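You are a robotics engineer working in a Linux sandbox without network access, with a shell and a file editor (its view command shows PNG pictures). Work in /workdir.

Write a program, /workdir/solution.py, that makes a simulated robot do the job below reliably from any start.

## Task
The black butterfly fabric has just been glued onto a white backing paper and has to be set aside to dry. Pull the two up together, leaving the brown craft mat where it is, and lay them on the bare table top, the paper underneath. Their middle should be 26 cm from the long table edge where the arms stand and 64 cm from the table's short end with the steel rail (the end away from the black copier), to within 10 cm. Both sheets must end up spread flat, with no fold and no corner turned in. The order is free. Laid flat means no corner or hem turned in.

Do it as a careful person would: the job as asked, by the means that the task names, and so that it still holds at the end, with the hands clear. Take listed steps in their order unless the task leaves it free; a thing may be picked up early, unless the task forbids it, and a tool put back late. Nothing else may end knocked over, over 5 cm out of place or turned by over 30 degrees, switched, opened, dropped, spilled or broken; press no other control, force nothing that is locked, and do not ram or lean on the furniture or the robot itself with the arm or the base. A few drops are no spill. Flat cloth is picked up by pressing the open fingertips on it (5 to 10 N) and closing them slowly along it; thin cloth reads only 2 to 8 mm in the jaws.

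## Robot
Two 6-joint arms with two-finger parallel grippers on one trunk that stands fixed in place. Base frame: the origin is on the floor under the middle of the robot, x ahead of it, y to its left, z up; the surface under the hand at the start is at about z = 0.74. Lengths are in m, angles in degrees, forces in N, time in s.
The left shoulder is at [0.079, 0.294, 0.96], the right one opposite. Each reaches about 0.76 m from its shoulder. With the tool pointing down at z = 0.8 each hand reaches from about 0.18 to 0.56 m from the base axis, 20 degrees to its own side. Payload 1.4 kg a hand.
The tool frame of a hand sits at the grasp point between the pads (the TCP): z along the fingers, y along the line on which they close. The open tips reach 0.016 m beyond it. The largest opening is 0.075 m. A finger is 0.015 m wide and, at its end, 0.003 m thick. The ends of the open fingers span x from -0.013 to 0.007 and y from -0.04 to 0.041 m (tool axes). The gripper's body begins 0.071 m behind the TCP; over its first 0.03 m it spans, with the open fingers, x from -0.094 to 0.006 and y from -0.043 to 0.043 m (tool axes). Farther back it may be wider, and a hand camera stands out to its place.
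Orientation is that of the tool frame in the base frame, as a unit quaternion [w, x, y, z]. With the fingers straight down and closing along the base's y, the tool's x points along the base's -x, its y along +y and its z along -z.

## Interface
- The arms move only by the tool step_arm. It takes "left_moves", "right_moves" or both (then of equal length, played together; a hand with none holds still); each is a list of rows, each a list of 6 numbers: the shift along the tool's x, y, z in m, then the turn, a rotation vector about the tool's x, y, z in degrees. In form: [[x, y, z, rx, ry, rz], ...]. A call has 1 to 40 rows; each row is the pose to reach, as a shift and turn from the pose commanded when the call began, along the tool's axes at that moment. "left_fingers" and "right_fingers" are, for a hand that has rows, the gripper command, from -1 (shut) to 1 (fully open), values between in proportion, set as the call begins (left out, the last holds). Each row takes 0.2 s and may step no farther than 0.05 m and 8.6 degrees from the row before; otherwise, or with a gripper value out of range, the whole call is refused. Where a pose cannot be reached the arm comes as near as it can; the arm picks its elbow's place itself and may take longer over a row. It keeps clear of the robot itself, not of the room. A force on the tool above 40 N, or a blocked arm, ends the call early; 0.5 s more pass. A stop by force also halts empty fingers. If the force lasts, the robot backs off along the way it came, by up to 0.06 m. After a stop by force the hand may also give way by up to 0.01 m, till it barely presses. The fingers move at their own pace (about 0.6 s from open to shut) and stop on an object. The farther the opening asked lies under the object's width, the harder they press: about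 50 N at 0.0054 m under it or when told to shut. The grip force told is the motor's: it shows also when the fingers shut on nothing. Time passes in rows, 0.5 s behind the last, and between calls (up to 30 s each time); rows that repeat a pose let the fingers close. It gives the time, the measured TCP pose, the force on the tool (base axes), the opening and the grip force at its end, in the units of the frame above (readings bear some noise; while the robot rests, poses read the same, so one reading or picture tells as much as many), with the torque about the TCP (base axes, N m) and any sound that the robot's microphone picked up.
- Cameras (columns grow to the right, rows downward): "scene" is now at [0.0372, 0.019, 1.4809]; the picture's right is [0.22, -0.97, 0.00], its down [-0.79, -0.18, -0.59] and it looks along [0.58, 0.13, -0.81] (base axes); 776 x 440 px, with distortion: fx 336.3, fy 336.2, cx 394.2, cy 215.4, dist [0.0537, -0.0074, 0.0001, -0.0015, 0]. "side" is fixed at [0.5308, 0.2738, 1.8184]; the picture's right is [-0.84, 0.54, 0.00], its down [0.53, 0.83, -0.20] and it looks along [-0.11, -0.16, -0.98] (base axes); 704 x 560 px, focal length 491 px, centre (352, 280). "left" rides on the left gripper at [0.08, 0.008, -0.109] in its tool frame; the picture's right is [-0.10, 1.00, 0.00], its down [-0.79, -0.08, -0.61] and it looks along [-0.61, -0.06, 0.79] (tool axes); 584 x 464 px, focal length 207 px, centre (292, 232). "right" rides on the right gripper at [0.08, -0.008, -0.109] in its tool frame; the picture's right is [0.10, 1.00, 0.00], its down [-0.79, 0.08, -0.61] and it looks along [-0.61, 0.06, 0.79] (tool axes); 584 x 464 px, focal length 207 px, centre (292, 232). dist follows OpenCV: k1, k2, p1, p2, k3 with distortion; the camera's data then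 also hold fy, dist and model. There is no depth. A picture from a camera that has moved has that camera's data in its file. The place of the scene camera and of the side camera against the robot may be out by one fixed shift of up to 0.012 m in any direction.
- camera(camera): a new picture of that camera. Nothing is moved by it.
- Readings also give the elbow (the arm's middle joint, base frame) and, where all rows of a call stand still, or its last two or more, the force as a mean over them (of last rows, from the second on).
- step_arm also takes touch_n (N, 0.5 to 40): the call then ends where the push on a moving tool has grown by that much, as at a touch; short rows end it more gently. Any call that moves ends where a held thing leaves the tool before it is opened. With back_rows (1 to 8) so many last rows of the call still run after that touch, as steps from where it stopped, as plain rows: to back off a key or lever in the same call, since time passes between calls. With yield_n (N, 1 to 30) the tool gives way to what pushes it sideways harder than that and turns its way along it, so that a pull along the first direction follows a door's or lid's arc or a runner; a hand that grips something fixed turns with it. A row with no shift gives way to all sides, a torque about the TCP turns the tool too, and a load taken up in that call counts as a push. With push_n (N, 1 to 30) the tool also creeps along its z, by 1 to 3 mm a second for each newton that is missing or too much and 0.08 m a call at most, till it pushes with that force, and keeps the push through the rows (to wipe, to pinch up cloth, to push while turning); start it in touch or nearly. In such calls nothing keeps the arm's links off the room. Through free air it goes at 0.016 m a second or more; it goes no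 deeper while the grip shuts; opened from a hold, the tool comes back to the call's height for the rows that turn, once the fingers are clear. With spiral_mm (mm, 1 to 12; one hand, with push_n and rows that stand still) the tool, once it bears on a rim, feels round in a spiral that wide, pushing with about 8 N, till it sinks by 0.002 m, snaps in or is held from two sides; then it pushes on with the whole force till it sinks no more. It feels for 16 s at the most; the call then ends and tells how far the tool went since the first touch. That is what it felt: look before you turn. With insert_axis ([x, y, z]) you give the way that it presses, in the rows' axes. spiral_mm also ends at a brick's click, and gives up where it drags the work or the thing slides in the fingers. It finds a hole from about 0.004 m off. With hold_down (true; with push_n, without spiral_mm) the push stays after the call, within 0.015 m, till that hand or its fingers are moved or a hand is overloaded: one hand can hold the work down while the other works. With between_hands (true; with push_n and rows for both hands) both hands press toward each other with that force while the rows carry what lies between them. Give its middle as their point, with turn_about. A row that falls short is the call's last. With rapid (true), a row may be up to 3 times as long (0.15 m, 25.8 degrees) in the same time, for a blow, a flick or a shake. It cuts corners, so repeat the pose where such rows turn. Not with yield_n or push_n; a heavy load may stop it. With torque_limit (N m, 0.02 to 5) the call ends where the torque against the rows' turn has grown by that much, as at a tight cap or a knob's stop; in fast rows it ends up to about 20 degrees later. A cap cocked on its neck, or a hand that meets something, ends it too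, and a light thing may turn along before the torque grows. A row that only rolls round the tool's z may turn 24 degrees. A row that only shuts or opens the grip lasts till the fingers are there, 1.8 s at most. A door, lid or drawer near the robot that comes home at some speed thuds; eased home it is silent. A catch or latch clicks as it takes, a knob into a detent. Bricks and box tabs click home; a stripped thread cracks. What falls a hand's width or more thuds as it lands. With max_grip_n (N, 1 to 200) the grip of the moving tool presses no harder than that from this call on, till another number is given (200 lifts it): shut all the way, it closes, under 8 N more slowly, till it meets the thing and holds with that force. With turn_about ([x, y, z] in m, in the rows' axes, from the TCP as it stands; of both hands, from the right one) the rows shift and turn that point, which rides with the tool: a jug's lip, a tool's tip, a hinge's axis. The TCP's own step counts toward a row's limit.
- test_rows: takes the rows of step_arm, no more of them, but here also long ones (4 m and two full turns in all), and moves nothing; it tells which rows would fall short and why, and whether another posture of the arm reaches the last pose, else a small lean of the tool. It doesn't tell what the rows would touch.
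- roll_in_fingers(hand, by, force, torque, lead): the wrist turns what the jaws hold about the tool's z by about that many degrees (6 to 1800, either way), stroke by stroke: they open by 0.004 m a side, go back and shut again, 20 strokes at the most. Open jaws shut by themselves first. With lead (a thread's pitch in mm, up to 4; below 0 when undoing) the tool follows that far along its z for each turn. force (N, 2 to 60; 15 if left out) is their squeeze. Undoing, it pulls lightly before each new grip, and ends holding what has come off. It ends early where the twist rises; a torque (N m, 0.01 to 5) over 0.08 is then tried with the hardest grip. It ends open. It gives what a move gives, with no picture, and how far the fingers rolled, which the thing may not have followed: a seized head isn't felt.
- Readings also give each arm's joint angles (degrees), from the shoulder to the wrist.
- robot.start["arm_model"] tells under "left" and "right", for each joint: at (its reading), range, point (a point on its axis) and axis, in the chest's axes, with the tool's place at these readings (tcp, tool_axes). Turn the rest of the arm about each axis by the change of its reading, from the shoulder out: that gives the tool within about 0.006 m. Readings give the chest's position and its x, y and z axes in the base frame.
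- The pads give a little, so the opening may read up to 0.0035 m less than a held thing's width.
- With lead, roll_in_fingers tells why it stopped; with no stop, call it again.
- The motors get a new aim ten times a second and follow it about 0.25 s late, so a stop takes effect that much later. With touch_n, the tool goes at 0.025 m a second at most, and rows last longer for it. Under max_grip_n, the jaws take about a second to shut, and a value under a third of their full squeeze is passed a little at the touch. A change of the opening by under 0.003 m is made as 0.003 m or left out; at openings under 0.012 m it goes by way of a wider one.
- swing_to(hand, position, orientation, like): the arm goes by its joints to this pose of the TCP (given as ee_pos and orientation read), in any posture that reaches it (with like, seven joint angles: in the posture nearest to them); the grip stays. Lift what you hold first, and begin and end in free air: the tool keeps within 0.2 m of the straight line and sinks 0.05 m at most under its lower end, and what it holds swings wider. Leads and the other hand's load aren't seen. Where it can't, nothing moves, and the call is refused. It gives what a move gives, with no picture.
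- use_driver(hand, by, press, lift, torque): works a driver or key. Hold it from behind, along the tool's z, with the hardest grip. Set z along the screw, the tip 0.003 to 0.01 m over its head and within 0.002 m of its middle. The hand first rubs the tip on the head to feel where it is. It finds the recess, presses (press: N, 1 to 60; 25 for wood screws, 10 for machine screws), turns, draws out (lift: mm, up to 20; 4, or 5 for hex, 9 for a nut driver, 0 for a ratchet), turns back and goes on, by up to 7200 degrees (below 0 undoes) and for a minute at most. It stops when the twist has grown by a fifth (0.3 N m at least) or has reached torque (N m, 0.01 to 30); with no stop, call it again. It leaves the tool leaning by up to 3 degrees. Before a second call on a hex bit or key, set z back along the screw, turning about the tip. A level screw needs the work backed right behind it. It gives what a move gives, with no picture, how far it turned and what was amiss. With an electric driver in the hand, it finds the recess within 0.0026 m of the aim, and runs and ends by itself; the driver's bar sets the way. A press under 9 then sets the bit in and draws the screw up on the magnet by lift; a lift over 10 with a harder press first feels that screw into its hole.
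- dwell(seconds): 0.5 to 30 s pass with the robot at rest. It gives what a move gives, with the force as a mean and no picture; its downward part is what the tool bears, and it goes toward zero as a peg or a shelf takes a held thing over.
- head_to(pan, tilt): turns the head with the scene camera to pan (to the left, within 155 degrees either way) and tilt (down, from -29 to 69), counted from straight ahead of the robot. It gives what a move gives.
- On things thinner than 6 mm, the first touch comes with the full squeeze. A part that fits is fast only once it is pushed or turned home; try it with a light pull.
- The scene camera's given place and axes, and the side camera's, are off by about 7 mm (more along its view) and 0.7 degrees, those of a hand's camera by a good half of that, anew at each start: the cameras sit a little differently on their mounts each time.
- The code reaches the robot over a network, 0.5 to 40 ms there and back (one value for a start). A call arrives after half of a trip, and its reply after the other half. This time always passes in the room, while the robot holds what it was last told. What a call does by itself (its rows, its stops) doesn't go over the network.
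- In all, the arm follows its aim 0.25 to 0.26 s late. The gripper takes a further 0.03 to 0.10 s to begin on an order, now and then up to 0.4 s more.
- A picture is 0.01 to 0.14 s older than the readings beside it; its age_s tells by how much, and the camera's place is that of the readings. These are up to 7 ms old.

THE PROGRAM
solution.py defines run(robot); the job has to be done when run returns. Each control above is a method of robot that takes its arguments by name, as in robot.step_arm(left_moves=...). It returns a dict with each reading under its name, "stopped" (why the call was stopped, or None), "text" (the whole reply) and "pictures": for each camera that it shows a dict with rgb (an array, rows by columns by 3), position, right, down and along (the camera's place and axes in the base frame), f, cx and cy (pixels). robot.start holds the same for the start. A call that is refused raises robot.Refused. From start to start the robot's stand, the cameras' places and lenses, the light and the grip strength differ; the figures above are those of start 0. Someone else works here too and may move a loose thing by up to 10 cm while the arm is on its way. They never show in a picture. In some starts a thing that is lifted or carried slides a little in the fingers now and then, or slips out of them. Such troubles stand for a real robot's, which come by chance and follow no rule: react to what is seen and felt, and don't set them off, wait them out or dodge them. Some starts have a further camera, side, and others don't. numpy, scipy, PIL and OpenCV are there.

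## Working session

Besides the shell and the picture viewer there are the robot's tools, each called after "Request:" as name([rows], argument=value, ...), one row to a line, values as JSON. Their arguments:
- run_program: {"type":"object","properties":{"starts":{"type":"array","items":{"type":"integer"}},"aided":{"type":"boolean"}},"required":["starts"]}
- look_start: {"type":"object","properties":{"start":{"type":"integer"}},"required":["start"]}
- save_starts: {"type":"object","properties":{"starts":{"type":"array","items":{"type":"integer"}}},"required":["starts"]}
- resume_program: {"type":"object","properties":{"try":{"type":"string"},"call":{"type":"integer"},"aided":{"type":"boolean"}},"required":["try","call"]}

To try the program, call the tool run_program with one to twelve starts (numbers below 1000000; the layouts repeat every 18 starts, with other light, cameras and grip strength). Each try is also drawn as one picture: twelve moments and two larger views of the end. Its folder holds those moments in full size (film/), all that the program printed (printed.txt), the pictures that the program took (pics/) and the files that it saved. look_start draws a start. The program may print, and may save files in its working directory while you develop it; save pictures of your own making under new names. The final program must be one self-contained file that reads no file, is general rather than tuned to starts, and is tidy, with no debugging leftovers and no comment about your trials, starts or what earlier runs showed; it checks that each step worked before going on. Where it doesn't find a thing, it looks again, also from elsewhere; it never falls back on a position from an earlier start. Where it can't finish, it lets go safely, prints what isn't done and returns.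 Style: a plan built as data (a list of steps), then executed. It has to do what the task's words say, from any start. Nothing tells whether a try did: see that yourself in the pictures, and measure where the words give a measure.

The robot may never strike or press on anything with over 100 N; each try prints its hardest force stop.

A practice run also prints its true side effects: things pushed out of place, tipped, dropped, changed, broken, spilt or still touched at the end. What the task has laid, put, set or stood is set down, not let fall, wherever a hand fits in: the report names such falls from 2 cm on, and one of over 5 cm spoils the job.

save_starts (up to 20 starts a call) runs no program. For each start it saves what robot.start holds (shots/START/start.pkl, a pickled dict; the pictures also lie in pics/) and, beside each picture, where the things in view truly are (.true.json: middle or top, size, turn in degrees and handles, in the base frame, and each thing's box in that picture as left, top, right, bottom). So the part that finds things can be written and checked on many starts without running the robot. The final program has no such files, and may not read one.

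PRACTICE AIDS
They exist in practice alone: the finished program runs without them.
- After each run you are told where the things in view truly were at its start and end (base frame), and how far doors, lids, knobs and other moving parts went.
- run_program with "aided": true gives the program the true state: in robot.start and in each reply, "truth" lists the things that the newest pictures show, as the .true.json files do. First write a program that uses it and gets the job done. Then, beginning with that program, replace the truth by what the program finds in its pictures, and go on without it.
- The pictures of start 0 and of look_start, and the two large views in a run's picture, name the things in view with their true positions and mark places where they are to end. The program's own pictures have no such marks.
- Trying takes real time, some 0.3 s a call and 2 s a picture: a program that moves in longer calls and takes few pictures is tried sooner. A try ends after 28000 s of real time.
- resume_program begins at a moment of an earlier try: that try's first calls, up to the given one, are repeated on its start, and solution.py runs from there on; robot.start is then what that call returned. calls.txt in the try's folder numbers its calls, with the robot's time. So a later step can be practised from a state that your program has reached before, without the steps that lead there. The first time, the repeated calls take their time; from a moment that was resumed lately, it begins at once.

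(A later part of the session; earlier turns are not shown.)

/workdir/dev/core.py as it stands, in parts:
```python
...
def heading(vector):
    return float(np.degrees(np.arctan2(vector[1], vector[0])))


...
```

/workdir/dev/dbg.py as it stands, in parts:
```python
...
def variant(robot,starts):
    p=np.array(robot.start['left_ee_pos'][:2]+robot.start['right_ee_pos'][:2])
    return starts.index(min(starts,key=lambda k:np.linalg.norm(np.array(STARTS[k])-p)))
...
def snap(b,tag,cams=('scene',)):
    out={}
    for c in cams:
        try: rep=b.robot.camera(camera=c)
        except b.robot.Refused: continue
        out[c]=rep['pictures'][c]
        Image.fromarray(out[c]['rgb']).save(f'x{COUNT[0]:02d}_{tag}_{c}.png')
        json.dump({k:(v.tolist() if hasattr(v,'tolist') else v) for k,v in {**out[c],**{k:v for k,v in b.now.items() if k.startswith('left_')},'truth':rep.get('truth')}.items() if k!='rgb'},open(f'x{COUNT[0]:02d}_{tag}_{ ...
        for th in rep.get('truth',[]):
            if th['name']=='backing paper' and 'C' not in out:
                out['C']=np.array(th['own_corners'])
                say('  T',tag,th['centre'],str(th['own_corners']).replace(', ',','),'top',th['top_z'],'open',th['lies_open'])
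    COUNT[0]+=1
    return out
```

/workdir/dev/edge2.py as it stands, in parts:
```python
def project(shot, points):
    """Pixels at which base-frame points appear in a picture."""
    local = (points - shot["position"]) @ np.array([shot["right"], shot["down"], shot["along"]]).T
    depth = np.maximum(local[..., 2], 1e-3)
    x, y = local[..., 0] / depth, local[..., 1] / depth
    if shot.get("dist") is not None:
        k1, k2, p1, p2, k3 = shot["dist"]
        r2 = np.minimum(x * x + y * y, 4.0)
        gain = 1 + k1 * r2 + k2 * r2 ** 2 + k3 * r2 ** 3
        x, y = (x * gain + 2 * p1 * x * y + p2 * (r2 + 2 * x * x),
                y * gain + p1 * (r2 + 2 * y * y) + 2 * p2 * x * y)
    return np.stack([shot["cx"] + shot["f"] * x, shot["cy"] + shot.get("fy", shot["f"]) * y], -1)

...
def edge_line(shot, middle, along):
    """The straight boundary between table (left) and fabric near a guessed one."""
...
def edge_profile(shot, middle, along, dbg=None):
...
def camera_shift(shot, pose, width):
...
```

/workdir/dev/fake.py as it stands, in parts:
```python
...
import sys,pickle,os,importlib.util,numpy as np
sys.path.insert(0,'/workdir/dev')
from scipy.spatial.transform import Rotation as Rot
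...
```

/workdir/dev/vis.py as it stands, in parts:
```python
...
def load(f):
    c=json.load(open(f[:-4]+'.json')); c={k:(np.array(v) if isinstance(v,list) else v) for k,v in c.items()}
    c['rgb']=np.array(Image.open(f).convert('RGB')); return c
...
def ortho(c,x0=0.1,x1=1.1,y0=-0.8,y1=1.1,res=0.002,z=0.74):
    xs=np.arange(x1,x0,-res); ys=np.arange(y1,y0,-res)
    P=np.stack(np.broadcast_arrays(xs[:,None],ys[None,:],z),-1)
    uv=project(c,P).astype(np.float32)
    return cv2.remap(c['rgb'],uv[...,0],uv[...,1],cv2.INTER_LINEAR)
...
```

```bash
cd /workdir; cat runs/014_start0/log.txt | cut -c1-330
```

```text
variant 0
park t=2.4 L p=[0.2482,0.5006,0.9981] aim-p=[0.002,-0.001,0.002] z=[-0.0,0.01,-1.0] F=[0.2,-2.1,-1.9] M=[0.1,0.01,0.03] w=0.075 R p=[0.1994,-0.4996,0.9988] aim-p=[0.001,-0.0,0.001] z=[-0.01,-0.01,-1.0] F=[-2.4,3.5,-4.3] M=[-0.11,0.01,-0.08] w=0.075 
  T end [0.41, -0.216, 0.74] [[0.567,-0.042,0.74],[0.253,-0.042,0.74],[0.253,-0.39,0.74],[0.567,-0.39,0.74]] top 0.74 open 1.0
  T clear [0.41, -0.216, 0.74] [[0.567,-0.042,0.74],[0.253,-0.042,0.74],[0.253,-0.39,0.74],[0.567,-0.39,0.74]] top 0.74 open 1.0
above t=8.8 L p=[0.4111,-0.0782,0.8204] aim-p=[-0.001,0.003,-0.012] z=[0.22,-0.25,-0.94] F=[-8.2,8.7,-0.1] M=[-0.07,0.02,0.01] w=0.0 R p=[0.4091,-0.4235,0.811] aim-p=[0.001,-0.002,-0.005] z=[0.01,0.0,-1.0] F=[-6.5,1.3,0.4] M=[0.0,-0.02,0.05] w=0.0 
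  T hover [0.41, -0.216, 0.74] [[0.567,-0.042,0.74],[0.253,-0.042,0.74],[0.253,-0.39,0.74],[0.567,-0.39,0.74]] top 0.74 open 1.0
above t=10.0 L p=[0.4099,-0.0762,0.771] aim-p=[0.0,0.001,-0.003] z=[0.2,-0.22,-0.95] F=[-3.3,4.3,1.5] M=[-0.02,0.03,0.01] w=0.0 R p=[0.4164,-0.4259,0.7695] aim-p=[-0.006,0.001,-0.003] z=[0.02,0.0,-1.0] F=[-3.2,-0.2,2.9] M=[0.05,0.04,0.03] w=0.0 
press t=11.5 L p=[0.4135,-0.0788,0.7605] aim-p=[-0.008,0.008,-0.02] z=[0.23,-0.24,-0.94] F=[3.5,-4.2,8.3] M=[0.08,0.06,0.02] w=0.0 R p=[0.4164,-0.4264,0.7544] aim-p=[-0.006,0.001,-0.033] z=[0.01,-0.0,-1.0] F=[-5.1,1.4,17.3] M=[0.06,0.02,0.04] w=0.0 
slide t=14.8 L p=[0.4356,0.0871,0.7586] aim-p=[-0.025,0.022,-0.019] z=[0.28,-0.29,-0.92] F=[3.0,-3.6,5.3] M=[0.06,0.01,0.04] w=0.0 
unload t=15.7 L p=[0.436,0.0854,0.7597] aim-p=[-0.0,0.002,-0.001] z=[0.28,-0.29,-0.92] F=[-5.3,3.3,2.5] M=[-0.12,-0.07,-0.02] w=0.0 R p=[0.4165,-0.4263,0.7571] aim-p=[-0.0,-0.0,-0.003] z=[0.0,-0.0,-1.0] F=[-3.8,0.5,1.3] M=[0.05,0.07,0.01] w=0.0 
unload t=16.6 L p=[0.4334,0.0876,0.81] aim-p=[0.002,-0.001,0.009] z=[0.26,-0.28,-0.92] F=[0.4,0.7,-2.1] M=[-0.09,-0.05,-0.04] w=0.0 R p=[0.416,-0.4255,0.8073] aim-p=[0.0,-0.001,0.007] z=[-0.01,0.0,-1.0] F=[-0.7,0.0,-1.7] M=[-0.01,-0.04,0.0] w=0.0 
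  T slid [0.431, -0.057, 0.74] [[0.595,0.111,0.74],[0.282,0.123,0.74],[0.268,-0.224,0.74],[0.581,-0.237,0.74]] top 0.74 open 1.0
clear t=19.8 L p=[0.3872,0.2183,0.8469] aim-p=[-0.004,-0.001,-0.003] z=[0.4,-0.76,-0.51] F=[2.3,0.2,-1.0] M=[0.08,0.04,0.06] w=0.03 R p=[0.4188,-0.2345,0.8598] aim-p=[-0.0,0.002,0.0] z=[-0.0,-0.0,-1.0] F=[3.4,0.5,-2.4] M=[0.03,0.01,-0.07] w=0.075 
  T ready [0.431, -0.057, 0.74] [[0.595,0.111,0.74],[0.282,0.123,0.74],[0.268,-0.224,0.74],[0.581,-0.237,0.74]] top 0.74 open 1.0
above t=22.1 L p=[0.4066,0.169,0.8038] aim-p=[0.002,0.0,-0.005] z=[0.41,-0.77,-0.49] F=[-2.6,-0.4,3.5] M=[-0.02,0.02,-0.07] w=0.03 R p=[0.4383,0.0661,0.8094] aim-p=[-0.002,0.001,-0.009] z=[0.04,0.49,-0.87] F=[-7.6,-7.5,1.4] M=[0.0,-0.04,-0.05] w=0.075 
above t=23.3 L p=[0.4108,0.1638,0.7791] aim-p=[0.0,0.001,-0.001] z=[0.4,-0.77,-0.5] F=[-1.5,1.6,3.5] M=[-0.02,0.01,-0.03] w=0.03 R p=[0.4382,0.0701,0.7707] aim-p=[-0.002,-0.003,-0.003] z=[0.02,0.51,-0.86] F=[0.7,1.5,1.6] M=[-0.03,-0.01,-0.01] w=0.075 
  T above [0.431, -0.057, 0.74] [[0.595,0.111,0.74],[0.282,0.123,0.74],[0.268,-0.224,0.74],[0.581,-0.237,0.74]] top 0.74 open 1.0
shift [0.     0.0062 0.0015]
press t=25.8 L p=[0.4121,0.1647,0.767] aim-p=[-0.001,-0.0,-0.015] z=[0.4,-0.8,-0.46] F=[-6.0,5.0,10.4] M=[0.12,-0.01,0.0] w=0.0297 R p=[0.4416,0.081,0.7593] aim-p=[-0.013,-0.031,-0.049] z=[0.02,0.61,-0.79] F=[2.0,-0.6,14.1] M=[-0.11,0.62,0.11] w=0.075 
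unloadL t=26.5 L p=[0.4122,0.1641,0.7687] aim-p=[-0.0,0.001,0.0] z=[0.4,-0.8,-0.45] F=[-1.9,0.3,0.5] M=[-0.01,-0.05,-0.02] w=0.0299 
level t=27.7 R p=[0.4425,0.0804,0.7589] aim-p=[-0.014,-0.031,-0.049] z=[0.01,0.61,-0.79] F=[-4.6,-4.1,14.3] M=[-0.02,0.27,-0.01] w=0.075 
level t=28.8 R p=[0.4461,0.0816,0.7588] aim-p=[-0.017,-0.032,-0.049] z=[0.01,0.61,-0.79] F=[-5.1,-4.6,12.7] M=[-0.07,0.08,-0.1] w=0.075 
level t=29.9 R p=[0.4462,0.0816,0.7588] aim-p=[-0.017,-0.032,-0.049] z=[0.01,0.61,-0.79] F=[-5.3,-3.3,13.1] M=[-0.05,-0.03,-0.09] w=0.075 
hump t=31.4 R p=[0.4477,0.0835,0.759] aim-p=[-0.019,-0.034,-0.049] z=[0.01,0.61,-0.79] F=[-5.4,-2.7,11.6] M=[-0.04,0.05,-0.04] w=0.0625 
  T hump [0.436, -0.037, 0.743] [[0.601,0.125,0.74],[0.299,0.148,0.74],[0.267,-0.198,0.74],[0.58,-0.222,0.74]] top 0.758 open 1.0
  edge hump [0.4474 0.1276 0.7438] -11.1 0.0171 0.68 toe [0.4167 0.1593 0.7453]
aim t=32.5 L p=[0.4383,0.1549,0.7745] aim-p=[-0.002,0.0,-0.003] z=[0.29,-0.82,-0.5] F=[-3.2,0.0,3.2] M=[-0.04,-0.05,-0.03] w=0.03 
aim t=33.5 L p=[0.4394,0.145,0.7693] aim-p=[0.001,-0.002,-0.001] z=[0.28,-0.82,-0.5] F=[-3.5,0.6,3.8] M=[-0.02,0.01,-0.04] w=0.03 
  T aim [0.436, -0.037, 0.743] [[0.601,0.125,0.74],[0.299,0.148,0.74],[0.267,-0.198,0.74],[0.58,-0.222,0.74]] top 0.758 open 1.0
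  edge aim [0.4483 0.1309 0.7438] -10.2 0.017 0.66 toe [0.4429 0.1412 0.7457]
in t=35.2 L p=[0.4543,0.1256,0.7687] aim-p=[-0.004,-0.007,-0.003] z=[0.29,-0.82,-0.5] F=[-3.3,5.0,5.8] M=[0.13,0.07,0.01] w=0.0299 
  bite 0.0119 side 0.0061 z 0.0013
in t=36.1 L p=[0.4551,0.1199,0.7687] aim-p=[-0.005,-0.001,-0.002] z=[0.29,-0.82,-0.49] F=[-4.6,5.3,7.3] M=[0.18,0.05,0.04] w=0.0299 
  bite 0.0177
  T in [0.436, -0.038, 0.742] [[0.601,0.125,0.74],[0.299,0.149,0.74],[0.266,-0.198,0.74],[0.579,-0.222,0.74]] top 0.759 open 1.0
freeR t=38.0 R p=[0.4472,0.0874,0.7627] aim-p=[0.001,-0.004,-0.004] z=[-0.0,0.62,-0.78] F=[0.4,-0.2,1.5] M=[-0.04,0.0,0.0] w=0.0624 
freeR t=39.2 R p=[0.4434,0.0675,0.7997] aim-p=[0.001,-0.004,0.009] z=[-0.01,0.61,-0.79] F=[7.5,6.3,-2.6] M=[-0.05,-0.03,-0.1] w=0.0623 
  T free [0.437, -0.04, 0.742] [[0.606,0.122,0.749],[0.294,0.144,0.751],[0.268,-0.202,0.74],[0.581,-0.225,0.74]] top 0.759 open 1.0
raise t=41.8 L p=[0.4446,0.1124,0.7707] aim-p=[0.006,0.008,0.008] z=[0.31,-0.9,-0.3] F=[0.9,0.1,2.6] M=[0.07,0.06,0.02] w=0.03 R p=[0.341,-0.1812,0.9219] aim-p=[-0.003,-0.002,-0.002] z=[-0.0,0.01,-1.0] F=[6.4,4.0,1.2] M=[0.09,0.02,0.05] w=0.0623 
  T raised [0.437, -0.04, 0.742] [[0.606,0.121,0.751],[0.294,0.144,0.751],[0.268,-0.202,0.74],[0.581,-0.225,0.74]] top 0.76 open 1.0
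close t=43.9 L p=[0.4456,0.1127,0.7711] aim-p=[0.005,0.007,0.008] z=[0.32,-0.9,-0.3] F=[1.4,0.0,2.0] M=[0.05,0.04,0.01] w=0.0018 
  T closed [0.437, -0.042, 0.745] [[0.607,0.118,0.763],[0.294,0.142,0.765],[0.268,-0.203,0.74],[0.581,-0.226,0.74]] top 0.774 open 1.0
lift t=46.1 L p=[0.4397,0.1287,0.8549] aim-p=[0.006,-0.001,0.009] z=[0.36,-0.66,-0.66] F=[5.0,0.6,-2.9] M=[-0.07,-0.05,-0.08] w=0.0018 
  T lift [0.433, 0.013, 0.77] [[0.597,0.14,0.86],[0.286,0.166,0.853],[0.266,-0.14,0.74],[0.579,-0.16,0.74]] top 0.866 open 0.87
carry t=50.3 L p=[0.5072,0.4204,0.8007] aim-p=[0.002,-0.001,0.003] z=[0.49,-0.75,-0.44] F=[-2.7,-4.5,1.8] M=[0.11,0.04,-0.01] w=0.0018 
  T lower [0.517, 0.272, 0.751] [[0.659,0.452,0.788],[0.348,0.426,0.792],[0.375,0.087,0.74],[0.688,0.114,0.74]] top 0.805 open 0.99
open t=52.2 L p=[0.5076,0.4202,0.8008] aim-p=[0.001,-0.001,0.003] z=[0.49,-0.75,-0.44] F=[-4.9,-4.5,2.0] M=[0.09,0.05,-0.01] w=0.0178 
  T open [0.517, 0.272, 0.748] [[0.659,0.452,0.783],[0.348,0.428,0.782],[0.375,0.088,0.74],[0.688,0.114,0.74]] top 0.798 open 0.99
down t=54.1 L p=[0.5073,0.4254,0.7661] aim-p=[0.004,0.003,0.008] z=[0.43,-0.57,-0.7] F=[-2.6,-1.5,0.7] M=[-0.03,-0.04,0.02] w=0.0177 
  T down [0.516, 0.269, 0.742] [[0.655,0.456,0.753],[0.344,0.422,0.768],[0.377,0.081,0.74],[0.689,0.111,0.74]] top 0.769 open 1.0
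out t=55.8 L p=[0.4883,0.4524,0.7828] aim-p=[0.001,0.004,0.003] z=[0.42,-0.56,-0.71] F=[-2.8,-3.4,-0.5] M=[-0.03,-0.01,0.06] w=0.0178 
  T out [0.516, 0.269, 0.742] [[0.654,0.457,0.749],[0.342,0.425,0.754],[0.377,0.08,0.74],[0.689,0.112,0.74]] top 0.76 open 1.0
park t=57.3 L p=[0.4641,0.4665,0.8647] aim-p=[-0.0,-0.001,-0.001] z=[0.44,-0.55,-0.71] F=[1.4,0.7,-2.3] M=[-0.02,-0.04,0.04] w=0.0178 
park t=59.4 L p=[0.2524,0.5025,1.0042] aim-p=[-0.002,-0.002,-0.004] z=[0.02,0.01,-1.0] F=[3.3,2.7,1.3] M=[-0.01,-0.09,0.05] w=0.0178 R p=[0.1948,-0.5004,1.002] aim-p=[0.005,0.0,-0.002] z=[0.01,-0.01,-1.0] F=[-2.6,4.2,-3.4] M=[-0.11,0.03,-0.05] w=0.0623 
  T final [0.516, 0.269, 0.74] [[0.654,0.458,0.74],[0.342,0.426,0.74],[0.377,0.08,0.74],[0.689,0.112,0.74]] top 0.748 open 1.0
```

```bash
cd /workdir; for s in 1 2 4 5 9; do echo == $s; grep -E '^(  |shift|variant|close )' runs/014_start$s/log.txt | grep -v -E 'T (end|clear|hover|ready|above) ' | sed -E 's/open 1.0//' | cut -c1-170; done
```

```text
== 1
variant 1
  T slid [0.483, -0.121, 0.74] [[0.644,0.049,0.74],[0.33,0.056,0.74],[0.322,-0.292,0.74],[0.636,-0.298,0.74]] top 0.74 
shift [0. 0. 0.]
  T hump [0.494, -0.109, 0.742] [[0.653,0.061,0.74],[0.346,0.07,0.74],[0.332,-0.277,0.74],[0.646,-0.286,0.74]] top 0.752 
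  edge hump [0.5047 0.0575 0.7446] -0.4 0.0087 0.66 toe [0.4664 0.095  0.7464]
  T hump [0.494, -0.108, 0.742] [[0.651,0.062,0.74],[0.349,0.072,0.74],[0.331,-0.276,0.74],[0.645,-0.285,0.74]] top 0.757 
  edge hump [0.5013 0.0585 0.7446] -1.6 0.0119 0.59 toe [0.4665 0.095  0.7464]
  T aim [0.494, -0.108, 0.743] [[0.651,0.062,0.74],[0.349,0.072,0.74],[0.331,-0.276,0.74],[0.645,-0.285,0.74]] top 0.756 
  edge aim [0.4967 0.0602 0.7446] -1.9 0.0128 0.74 toe [0.4959 0.0723 0.747 ]
  bite 0.0138 side 0.0097 z 0.0029
  bite 0.0192
  T in [0.494, -0.108, 0.743] [[0.651,0.06,0.755],[0.349,0.072,0.74],[0.332,-0.276,0.74],[0.646,-0.285,0.74]] top 0.756 
  T free [0.495, -0.111, 0.741] [[0.658,0.058,0.745],[0.345,0.068,0.745],[0.333,-0.28,0.74],[0.647,-0.29,0.74]] top 0.753 
  T raised [0.495, -0.111, 0.741] [[0.658,0.058,0.744],[0.345,0.068,0.744],[0.333,-0.28,0.74],[0.647,-0.29,0.74]] top 0.753 
close t=42.1 L p=[0.4939,0.0421,0.7706] aim-p=[0.007,0.007,0.012] z=[0.46,-0.83,-0.3] F=[0.6,0.7,1.3] M=[0.02,0.02,0.06] w=0.0017 
  T closed [0.495, -0.112, 0.743] [[0.658,0.055,0.757],[0.345,0.065,0.757],[0.333,-0.281,0.74],[0.647,-0.291,0.74]] top 0.765 
  T lift [0.479, -0.065, 0.764] [[0.645,0.072,0.837],[0.333,0.085,0.85],[0.311,-0.221,0.74],[0.625,-0.24,0.74]] top 0.851 open 0.9
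  T lower [0.558, 0.212, 0.751] [[0.714,0.378,0.793],[0.402,0.38,0.79],[0.401,0.041,0.74],[0.715,0.04,0.74]] top 0.804 open 0.99
  T open [0.558, 0.212, 0.748] [[0.714,0.379,0.786],[0.402,0.381,0.781],[0.401,0.04,0.74],[0.715,0.04,0.74]] top 0.797 open 0.99
  T down [0.558, 0.213, 0.743] [[0.715,0.385,0.757],[0.403,0.382,0.774],[0.401,0.04,0.74],[0.715,0.039,0.74]] top 0.775 
  T out [0.556, 0.212, 0.741] [[0.708,0.389,0.748],[0.395,0.381,0.754],[0.403,0.035,0.74],[0.717,0.042,0.74]] top 0.759 
  T final [0.556, 0.212, 0.741] [[0.708,0.39,0.74],[0.395,0.383,0.74],[0.403,0.035,0.74],[0.717,0.042,0.74]] top 0.749 
== 2
variant 2
  T slid [0.477, -0.055, 0.74] [[0.643,0.11,0.74],[0.329,0.126,0.74],[0.312,-0.221,0.74],[0.625,-0.237,0.74]] top 0.74 
shift [ 0.     -0.0007 -0.0045]
  T hump [0.482, -0.041, 0.742] [[0.648,0.122,0.74],[0.341,0.144,0.74],[0.313,-0.203,0.74],[0.626,-0.225,0.74]] top 0.758 
  edge hump [0.5273 0.1096 0.7373] -10.3 0.0089 0.45 toe [0.4643 0.1629 0.738 ]
  T hump [0.482, -0.038, 0.743] [[0.646,0.125,0.74],[0.344,0.147,0.74],[0.313,-0.2,0.74],[0.626,-0.222,0.74]] top 0.764 
  edge hump [0.5226 0.1071 0.7373] -13.5 0.0098 0.41 toe [0.4644 0.1629 0.738 ]
  T aim [0.482, -0.038, 0.743] [[0.646,0.125,0.74],[0.344,0.147,0.74],[0.313,-0.2,0.74],[0.626,-0.222,0.74]] top 0.764 
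  edge aim [0.4994 0.1232 0.7373] -0.7 0.0163 0.23 toe [0.5186 0.1174 0.74  ]
  bite 0.0152 side 0.013 z 0.0017
  T in [0.482, -0.038, 0.743] [[0.646,0.125,0.74],[0.344,0.147,0.74],[0.313,-0.2,0.74],[0.626,-0.222,0.74]] top 0.764 
  T free [0.482, -0.041, 0.741] [[0.65,0.122,0.741],[0.34,0.144,0.74],[0.313,-0.203,0.74],[0.626,-0.225,0.74]] top 0.754 
  T raised [0.481, -0.042, 0.742] [[0.647,0.122,0.747],[0.337,0.142,0.741],[0.314,-0.205,0.74],[0.627,-0.224,0.74]] top 0.763 
close t=44.6 L p=[0.4948,0.1108,0.771] aim-p=[0.012,0.007,0.015] z=[0.27,-0.88,-0.38] F=[2.5,-0.5,-0.2] M=[0.05,0.04,0.04] w=0.0016 
  T closed [0.481, -0.045, 0.745] [[0.647,0.117,0.766],[0.335,0.137,0.758],[0.314,-0.209,0.74],[0.627,-0.227,0.74]] top 0.776 
  T lift [0.492, 0.005, 0.77] [[0.641,0.134,0.878],[0.335,0.162,0.831],[0.336,-0.158,0.74],[0.65,-0.16,0.74]] top 0.878 open 0.87
  T lower [0.597, 0.272, 0.754] [[0.711,0.465,0.808],[0.408,0.403,0.784],[0.483,0.07,0.74],[0.789,0.141,0.74]] top 0.815 open 0.98
  T open [0.598, 0.272, 0.751] [[0.712,0.47,0.791],[0.408,0.404,0.783],[0.484,0.069,0.74],[0.789,0.14,0.74]] top 0.805 open 0.99
  T down [0.598, 0.269, 0.742] [[0.711,0.473,0.754],[0.407,0.402,0.751],[0.485,0.064,0.74],[0.79,0.136,0.74]] top 0.767 
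  T out [0.597, 0.269, 0.741] [[0.708,0.475,0.74],[0.404,0.401,0.74],[0.486,0.063,0.74],[0.791,0.137,0.74]] top 0.752 
  T final [0.597, 0.269, 0.741] [[0.708,0.475,0.74],[0.404,0.401,0.74],[0.486,0.063,0.74],[0.791,0.137,0.74]] top 0.752 
== 4
variant 3
  T slid [0.468, -0.097, 0.74] [[0.631,0.071,0.74],[0.317,0.082,0.74],[0.305,-0.265,0.74],[0.618,-0.277,0.74]] top 0.74 
shift [0.     0.0013 0.0025]
  T hump [0.486, -0.08, 0.742] [[0.647,0.086,0.74],[0.343,0.103,0.74],[0.32,-0.244,0.74],[0.634,-0.261,0.74]] top 0.754 
  edge hump [0.4873 0.0919 0.7308] -2.4 0.0141 0.77 toe [0.4565 0.12   0.7318]
  T aim [0.486, -0.08, 0.742] [[0.647,0.086,0.74],[0.343,0.103,0.74],[0.32,-0.245,0.74],[0.634,-0.261,0.74]] top 0.754 
  edge aim [0.4918 0.0899 0.7308] -2.8 0.0146 0.79 toe [0.4797 0.1033 0.7304]
  bite 0.0226 side 0.0038 z -0.0007
  T in [0.486, -0.08, 0.745] [[0.647,0.086,0.74],[0.37,0.078,0.818],[0.319,-0.243,0.74],[0.632,-0.261,0.74]] top 0.818 open 0.97
  T free [0.487, -0.081, 0.744] [[0.653,0.082,0.757],[0.349,0.093,0.788],[0.319,-0.245,0.74],[0.633,-0.264,0.74]] top 0.788 
  T raised [0.487, -0.082, 0.744] [[0.652,0.081,0.764],[0.347,0.091,0.791],[0.32,-0.245,0.74],[0.633,-0.264,0.74]] top 0.791 
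close t=42.9 L p=[0.4955,0.0722,0.7622] aim-p=[0.001,0.005,0.002] z=[0.46,-0.84,-0.29] F=[0.5,-0.7,0.8] M=[0.0,0.03,0.06] w=0.0017 
  T closed [0.486, -0.085, 0.747] [[0.653,0.078,0.76],[0.354,0.082,0.813],[0.318,-0.248,0.74],[0.632,-0.267,0.74]] top 0.813 open 0.99
  T lift [0.492, -0.037, 0.768] [[0.653,0.107,0.84],[0.356,0.075,0.89],[0.332,-0.199,0.74],[0.646,-0.202,0.74]] top 0.89 open 0.86
  T lower [0.576, 0.223, 0.75] [[0.735,0.389,0.782],[0.433,0.376,0.825],[0.417,0.053,0.74],[0.731,0.049,0.74]] top 0.825 open 0.97
  T open [0.576, 0.223, 0.746] [[0.733,0.389,0.776],[0.426,0.382,0.799],[0.417,0.052,0.74],[0.731,0.049,0.74]] top 0.799 open 0.98
  T down [0.576, 0.224, 0.744] [[0.733,0.395,0.758],[0.426,0.391,0.785],[0.417,0.052,0.74],[0.731,0.049,0.74]] top 0.785 
  T out [0.575, 0.224, 0.743] [[0.732,0.397,0.748],[0.425,0.394,0.775],[0.417,0.052,0.74],[0.731,0.049,0.74]] top 0.775 
  T final [0.575, 0.224, 0.743] [[0.732,0.397,0.749],[0.425,0.394,0.775],[0.417,0.052,0.74],[0.731,0.049,0.74]] top 0.775 
== 5
variant 4
  T slid [0.478, -0.057, 0.74] [[0.641,0.112,0.74],[0.327,0.122,0.74],[0.315,-0.225,0.74],[0.629,-0.235,0.74]] top 0.74 
shift [0.     0.0029 0.0055]
  T hump [0.488, -0.043, 0.742] [[0.651,0.122,0.74],[0.344,0.141,0.74],[0.32,-0.206,0.74],[0.634,-0.225,0.74]] top 0.753 
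  edge hump [0.4923 0.1275 0.7372] -0.1 0.0128 0.72 toe [0.4636 0.1585 0.7377]
  T aim [0.488, -0.043, 0.742] [[0.651,0.122,0.74],[0.344,0.141,0.74],[0.32,-0.206,0.74],[0.634,-0.225,0.74]] top 0.753 
  edge aim [0.4953 0.1253 0.7372] -1.4 0.0138 0.77 toe [0.4878 0.138  0.7416]
  bite 0.0147 side 0.003 z 0.001
  T in [0.487, -0.043, 0.742] [[0.651,0.122,0.74],[0.344,0.141,0.74],[0.32,-0.206,0.74],[0.634,-0.225,0.74]] top 0.754 
  T free [0.488, -0.043, 0.741] [[0.656,0.121,0.745],[0.343,0.14,0.749],[0.321,-0.206,0.74],[0.634,-0.226,0.74]] top 0.754 
  T raised [0.488, -0.043, 0.742] [[0.656,0.12,0.755],[0.343,0.14,0.75],[0.321,-0.206,0.74],[0.634,-0.226,0.74]] top 0.76 
close t=48.9 L p=[0.4961,0.1138,0.7676] aim-p=[-0.001,0.005,0.005] z=[0.5,-0.82,-0.29] F=[1.1,-0.2,0.5] M=[0.03,0.01,0.0] w=0.0016 
  T closed [0.488, -0.044, 0.744] [[0.655,0.118,0.763],[0.342,0.137,0.762],[0.321,-0.208,0.74],[0.634,-0.227,0.74]] top 0.773 
  T lift [0.486, 0.04, 0.785] [[0.652,0.156,0.887],[0.341,0.152,0.912],[0.321,-0.105,0.74],[0.634,-0.12,0.74]] top 0.912 open 0.77
  T lower [0.56, 0.273, 0.75] [[0.723,0.435,0.783],[0.412,0.446,0.789],[0.396,0.108,0.74],[0.71,0.095,0.74]] top 0.801 open 0.99
  T open [0.561, 0.273, 0.747] [[0.724,0.435,0.781],[0.412,0.45,0.776],[0.396,0.108,0.74],[0.71,0.094,0.74]] top 0.794 open 0.99
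  T down [0.558, 0.271, 0.742] [[0.718,0.442,0.752],[0.404,0.444,0.763],[0.399,0.1,0.74],[0.713,0.095,0.74]] top 0.765 
  T out [0.558, 0.271, 0.74] [[0.717,0.443,0.74],[0.404,0.447,0.74],[0.399,0.1,0.74],[0.713,0.096,0.74]] top 0.745 
  T final [0.558, 0.271, 0.74] [[0.717,0.443,0.74],[0.404,0.447,0.74],[0.399,0.1,0.74],[0.713,0.096,0.74]] top 0.745 
== 9
variant 5
  T slid [0.427, -0.06, 0.74] [[0.592,0.107,0.74],[0.278,0.121,0.74],[0.263,-0.227,0.74],[0.577,-0.241,0.74]] top 0.74 
shift [ 0.     -0.0001  0.    ]
  T hump [0.441, -0.04, 0.742] [[0.607,0.123,0.74],[0.303,0.145,0.741],[0.272,-0.201,0.74],[0.585,-0.224,0.74]] top 0.754 
  edge hump [0.4583 0.1217 0.7382] -5.4 0.0109 0.57 toe [0.4143 0.1574 0.7387]
  T aim [0.442, -0.04, 0.742] [[0.607,0.123,0.74],[0.303,0.145,0.741],[0.272,-0.201,0.74],[0.585,-0.224,0.74]] top 0.754 
  edge aim [0.4522 0.1283 0.7382] -6.5 0.0119 0.64 toe [0.451  0.1334 0.7389]
  bite 0.013 side 0.0058 z 0.0005
  bite 0.0201
  T in [0.442, -0.04, 0.742] [[0.607,0.123,0.74],[0.303,0.145,0.74],[0.272,-0.201,0.74],[0.585,-0.224,0.74]] top 0.759 
  T free [0.441, -0.04, 0.742] [[0.61,0.122,0.743],[0.298,0.145,0.746],[0.272,-0.202,0.74],[0.585,-0.225,0.74]] top 0.759 
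  T raised [0.441, -0.04, 0.742] [[0.61,0.121,0.75],[0.298,0.144,0.749],[0.272,-0.202,0.74],[0.585,-0.225,0.74]] top 0.762 
close t=42.7 L p=[0.449,0.1121,0.7662] aim-p=[0.003,0.004,0.006] z=[0.41,-0.86,-0.29] F=[0.0,-0.9,0.1] M=[0.01,0.01,0.01] w=0.0018 
  T closed [0.441, -0.043, 0.745] [[0.61,0.118,0.758],[0.298,0.139,0.768],[0.272,-0.204,0.74],[0.585,-0.228,0.74]] top 0.776 
  T lift [0.442, 0.01, 0.769] [[0.605,0.152,0.845],[0.294,0.154,0.86],[0.277,-0.146,0.74],[0.591,-0.162,0.74]] top 0.865 open 0.88
  T lower [0.517, 0.272, 0.751] [[0.672,0.444,0.782],[0.361,0.438,0.792],[0.361,0.1,0.74],[0.675,0.101,0.74]] top 0.804 open 0.99
  T open [0.517, 0.273, 0.748] [[0.672,0.441,0.783],[0.361,0.437,0.788],[0.361,0.099,0.74],[0.675,0.101,0.74]] top 0.798 open 0.98
  T down [0.516, 0.272, 0.742] [[0.668,0.449,0.75],[0.356,0.439,0.764],[0.363,0.094,0.74],[0.677,0.102,0.74]] top 0.769 
  T out [0.515, 0.271, 0.741] [[0.665,0.45,0.741],[0.353,0.44,0.744],[0.364,0.092,0.74],[0.678,0.102,0.74]] top 0.757 
  T final [0.515, 0.271, 0.741] [[0.665,0.45,0.741],[0.353,0.44,0.744],[0.364,0.092,0.74],[0.678,0.102,0.74]] top 0.757 
```

```bash
cd /workdir; cat > dev/grid.py <<'E'
import sys,glob
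from PIL import Image, ImageDraw
run=sys.argv[1]; starts=sys.argv[2].split(','); tags=sys.argv[3].split(','); box=tuple(map(int,sys.argv[4].split(','))); W=int(sys.argv[5]); cam=sys.argv[6] if len(sys.argv)>6 else 'left'
H=int(W*(box[3]-box[1])/(box[2]-box[0]))
M=Image.new('RGB',(len(tags)*W,len(starts)*H))
for r,s in enumerate(starts):
    for c,t in enumerate(tags):
        f=sorted(glob.glob(f'runs/{run}_start{s}/x*_{t}_{cam}.png'))
        if not f: continue
        im=Image.open(f[-1]).convert('RGB').crop(box).resize((W,H),Image.LANCZOS)
        ImageDraw.Draw(im).text((4,4),f'{s} {t}',fill=(255,0,255)); M.paste(im,(c*W,r*H))
M.save('/tmp/m.png')
E
python3 dev/grid.py 014 0,1,2,4,5,9 hump,aim,in,free,closed,lift,out 200,100,390,290 270
```

```text
(no output)
```

View /tmp/m.png

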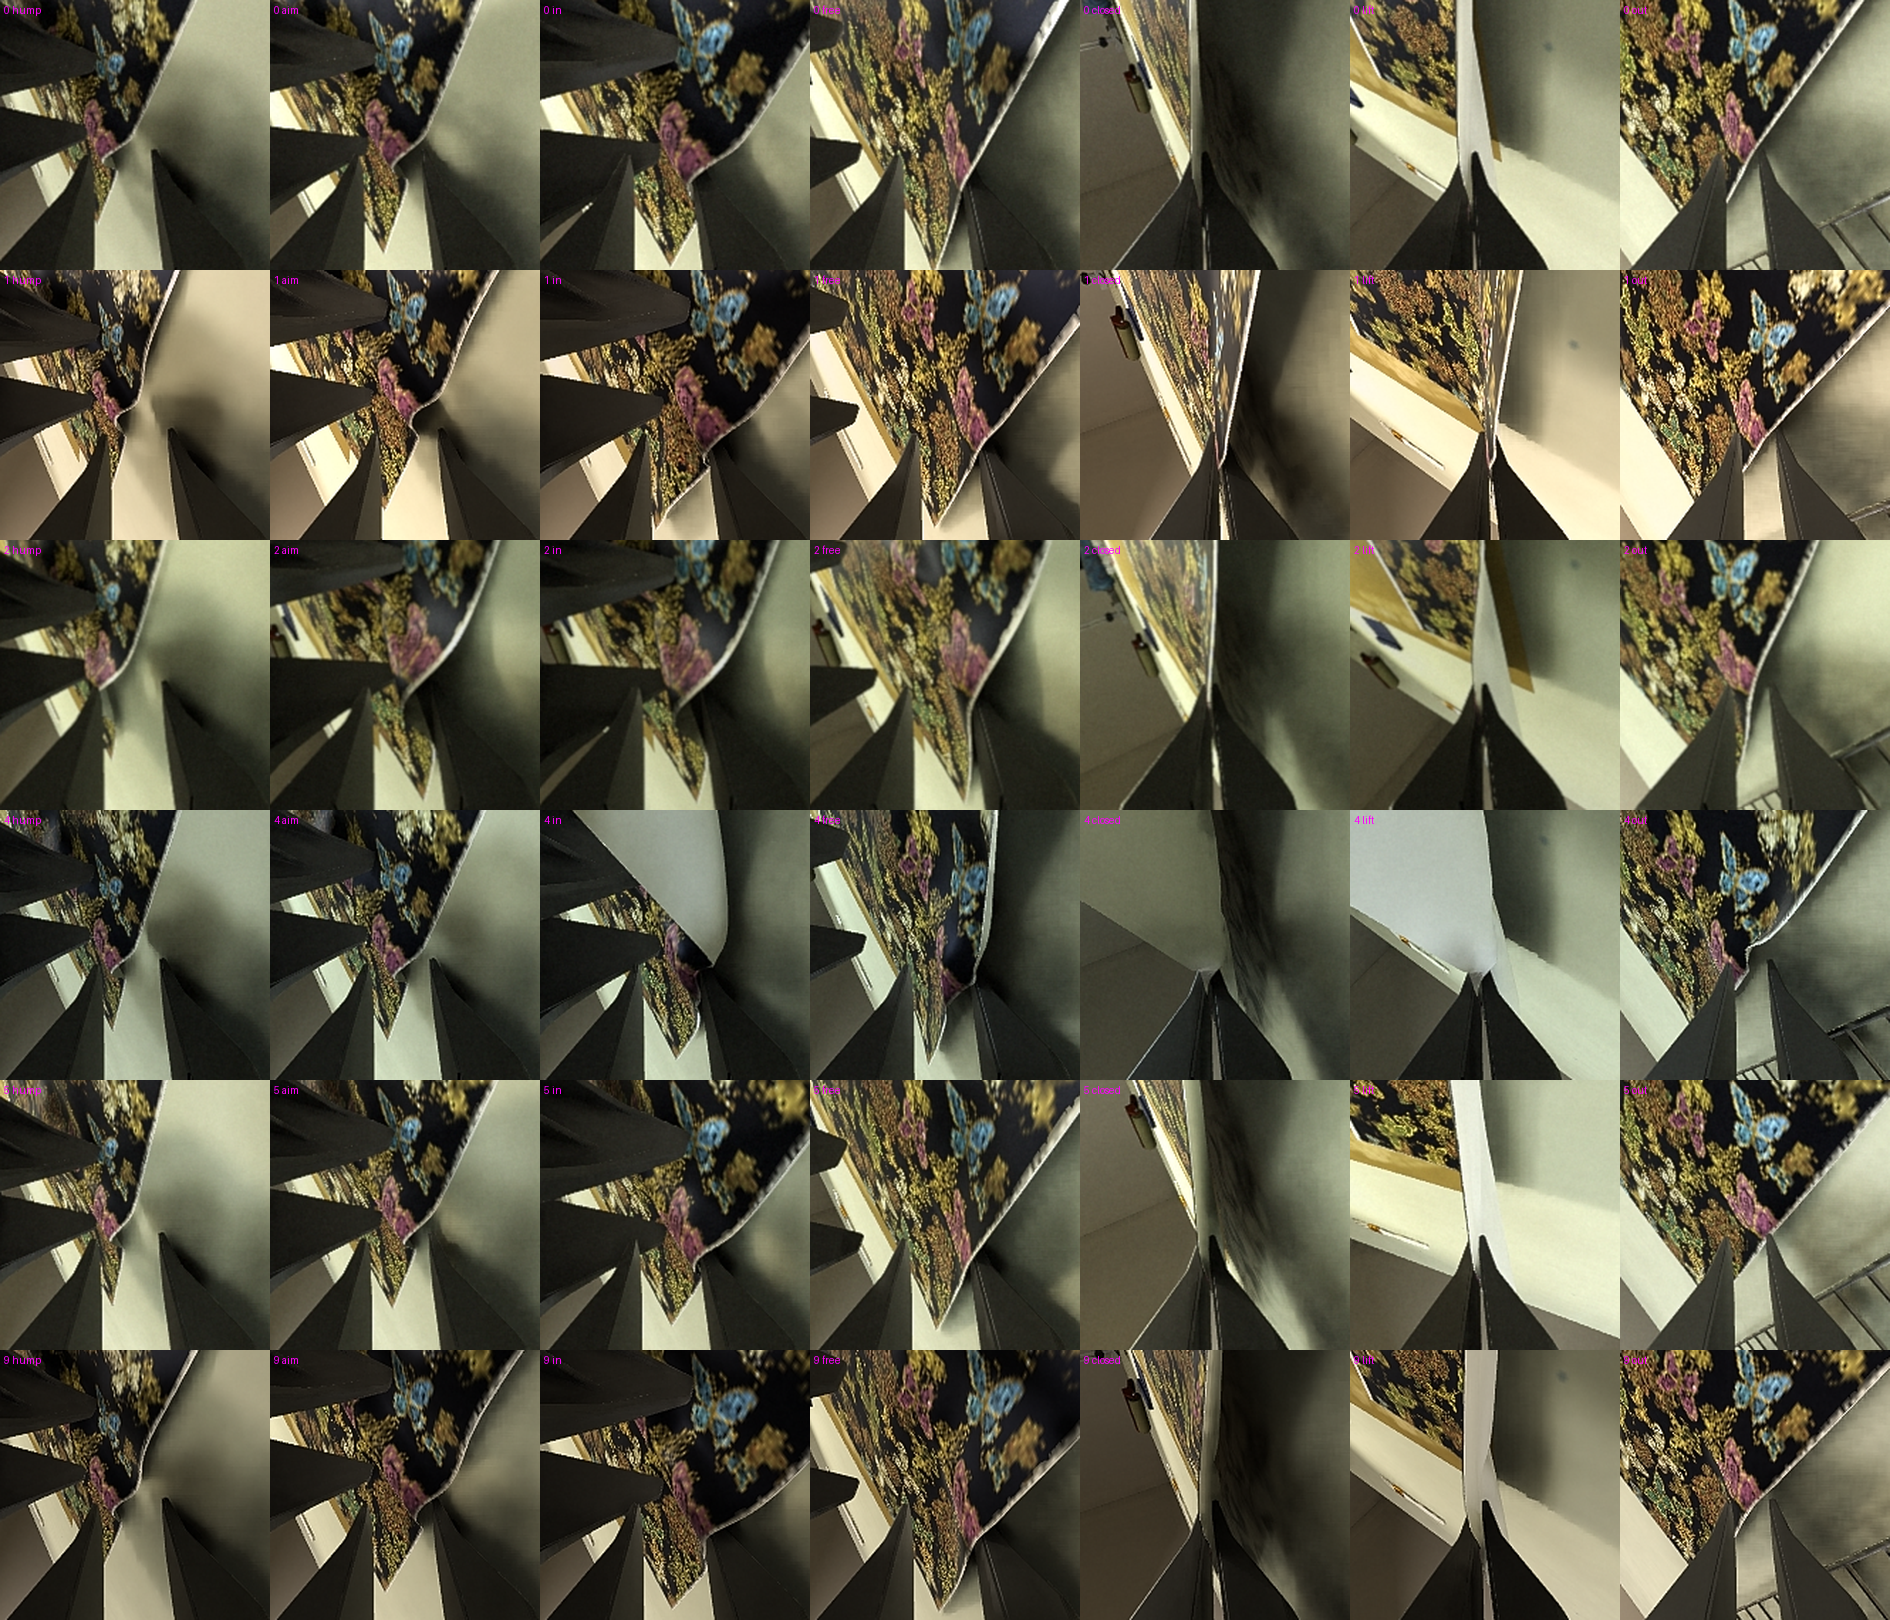

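```bash
cd /workdir; cat > dev/t_edge2.py <<'E'
import sys,glob,re; sys.path.insert(0,'/workdir/dev')
exec(open('/workdir/dev/core.py').read()); exec(open('/workdir/dev/edge2.py').read())
import vis
from PIL import Image
def pose(c):
    w,x,y,z=c['left_orientation']; return np.array(c['left_ee_pos']),Rotation.from_quat([x,y,z,w]).as_matrix()
rows=[]
for s in (0,1,2,4,5,9):
    d=f'/workdir/runs/014_start{s}/'
    log=open(d+'log.txt').read()
    c=vis.load(glob.glob(d+'x*_above_left.png')[0]); shift=camera_shift(c,pose(c),0.03)
    E=[np.array(m.split(),float) for m in re.findall(r'edge \w+ \[([^\]]*)\]',log)]
    z0=E[0][2]; row=[]
    C=[t for t in c['truth'] if t['name']=='backing paper'][0]['own_corners']; mid=np.mean(C[:2],0)+[0.005,0.015,0]; mid[2]=z0
    for t in ('hump','aim','in'):
        c=vis.load(sorted(glob.glob(d+f'x*_{t}_left.png'))[-1]); p,R=pose(c); c['position']=c['position']+R@shift
        dbg=[]
        if t!='in':
            con,m,e=edge_line(c,mid,np.array([1.,0,0])); r=edge_profile(c,m,e,dbg)
            print(s,t,shift.round(4),r[0].round(4),round(heading(r[1]),1),round(r[2],4),round(con,2))
            row.append(cv2.resize(dbg[0],(520,200)))
        if t!='hump':
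            im=vis.ortho(c,mid[0]-0.04,mid[0]+0.06,mid[1]-0.05,mid[1]+0.05,0.0005,z0)
            px=lambda q:(int((mid[1]+0.05-q[1])/0.0005),int((mid[0]+0.06-q[0])/0.0005))
            a=p+R@[0.007,0.018,0.016]; b_=p+R@[-0.013,0.018,0.016]
            im=(255*(im/255.)**0.7).astype(np.uint8)
            cv2.line(im,px(a),px(b_),(255,0,0),1); cv2.circle(im,px(r[0]),2,(0,255,255),-1); cv2.line(im,px(r[0]-0.05*r[1]),px(r[0]+0.05*r[1]),(0,255,255),1)
            row.append(im)
    rows.append(np.hstack(row))
Image.fromarray(np.vstack(rows)).save('/tmp/m.png')
E
python3 dev/t_edge2.py; grep -E '^(press|unloadL|aim|in) ' runs/014_start4/log.txt | cut -c1-150
```

```text
0 hump [0.     0.0062 0.0015] [0.4478 0.1277 0.7438] -11.0 0.0171 0.68
0 aim [0.     0.0062 0.0015] [0.4461 0.1313 0.7438] -10.4 0.017 0.67
press t=12.1 L p=[0.4643,-0.128,0.753] aim-p=[-0.008,0.007,-0.013] z=[0.4,-0.43,-0.81] F=[2.2,-2.4,2.4] M=[-0.03,0.09,-0.06] w=0.0 R p=[0.4638,-0.476,
press t=26.4 L p=[0.4497,0.1237,0.7543] aim-p=[-0.003,0.0,-0.003] z=[0.41,-0.77,-0.49] F=[-2.2,1.3,2.0] M=[-0.04,-0.02,-0.03] w=0.03 R p=[0.4862,0.038
unloadL t=27.2 L p=[0.4521,0.1236,0.7553] aim-p=[-0.002,0.0,0.001] z=[0.41,-0.77,-0.49] F=[-2.4,-0.1,0.8] M=[0.0,-0.05,0.01] w=0.03 
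aim t=31.3 L p=[0.4735,0.1175,0.7629] aim-p=[-0.002,-0.0,-0.005] z=[0.41,-0.77,-0.49] F=[-3.3,1.4,2.7] M=[-0.04,-0.09,-0.03] w=0.03 
aim t=32.2 L p=[0.4759,0.1068,0.754] aim-p=[0.002,-0.001,0.001] z=[0.4,-0.77,-0.5] F=[-3.1,2.2,2.8] M=[0.01,-0.02,-0.02] w=0.03 
in t=34.4 L p=[0.5015,0.075,0.7536] aim-p=[-0.003,-0.002,-0.001] z=[0.41,-0.76,-0.5] F=[-4.6,2.6,3.9] M=[0.07,0.01,0.02] w=0.03 Traceback (most recent call last):
  File "/workdir/dev/t_edge2.py", line 29, in <module>
    rows.append(np.hstack(row))
                ~~~~~~~~~^^^^^
    return _nx.concatenate(arrs, 1, dtype=dtype, casting=casting)
           ~~~~~~~~~~~~~~~^^^^^^^^^^^^^^^^^^^^^^^^^^^^^^^^^^^^^^^
ValueError: all the input array dimensions except for the concatenation axis must match exactly, but along dimension 0, the array at index 0 has size 200 and the array at index 2 has size 201
```

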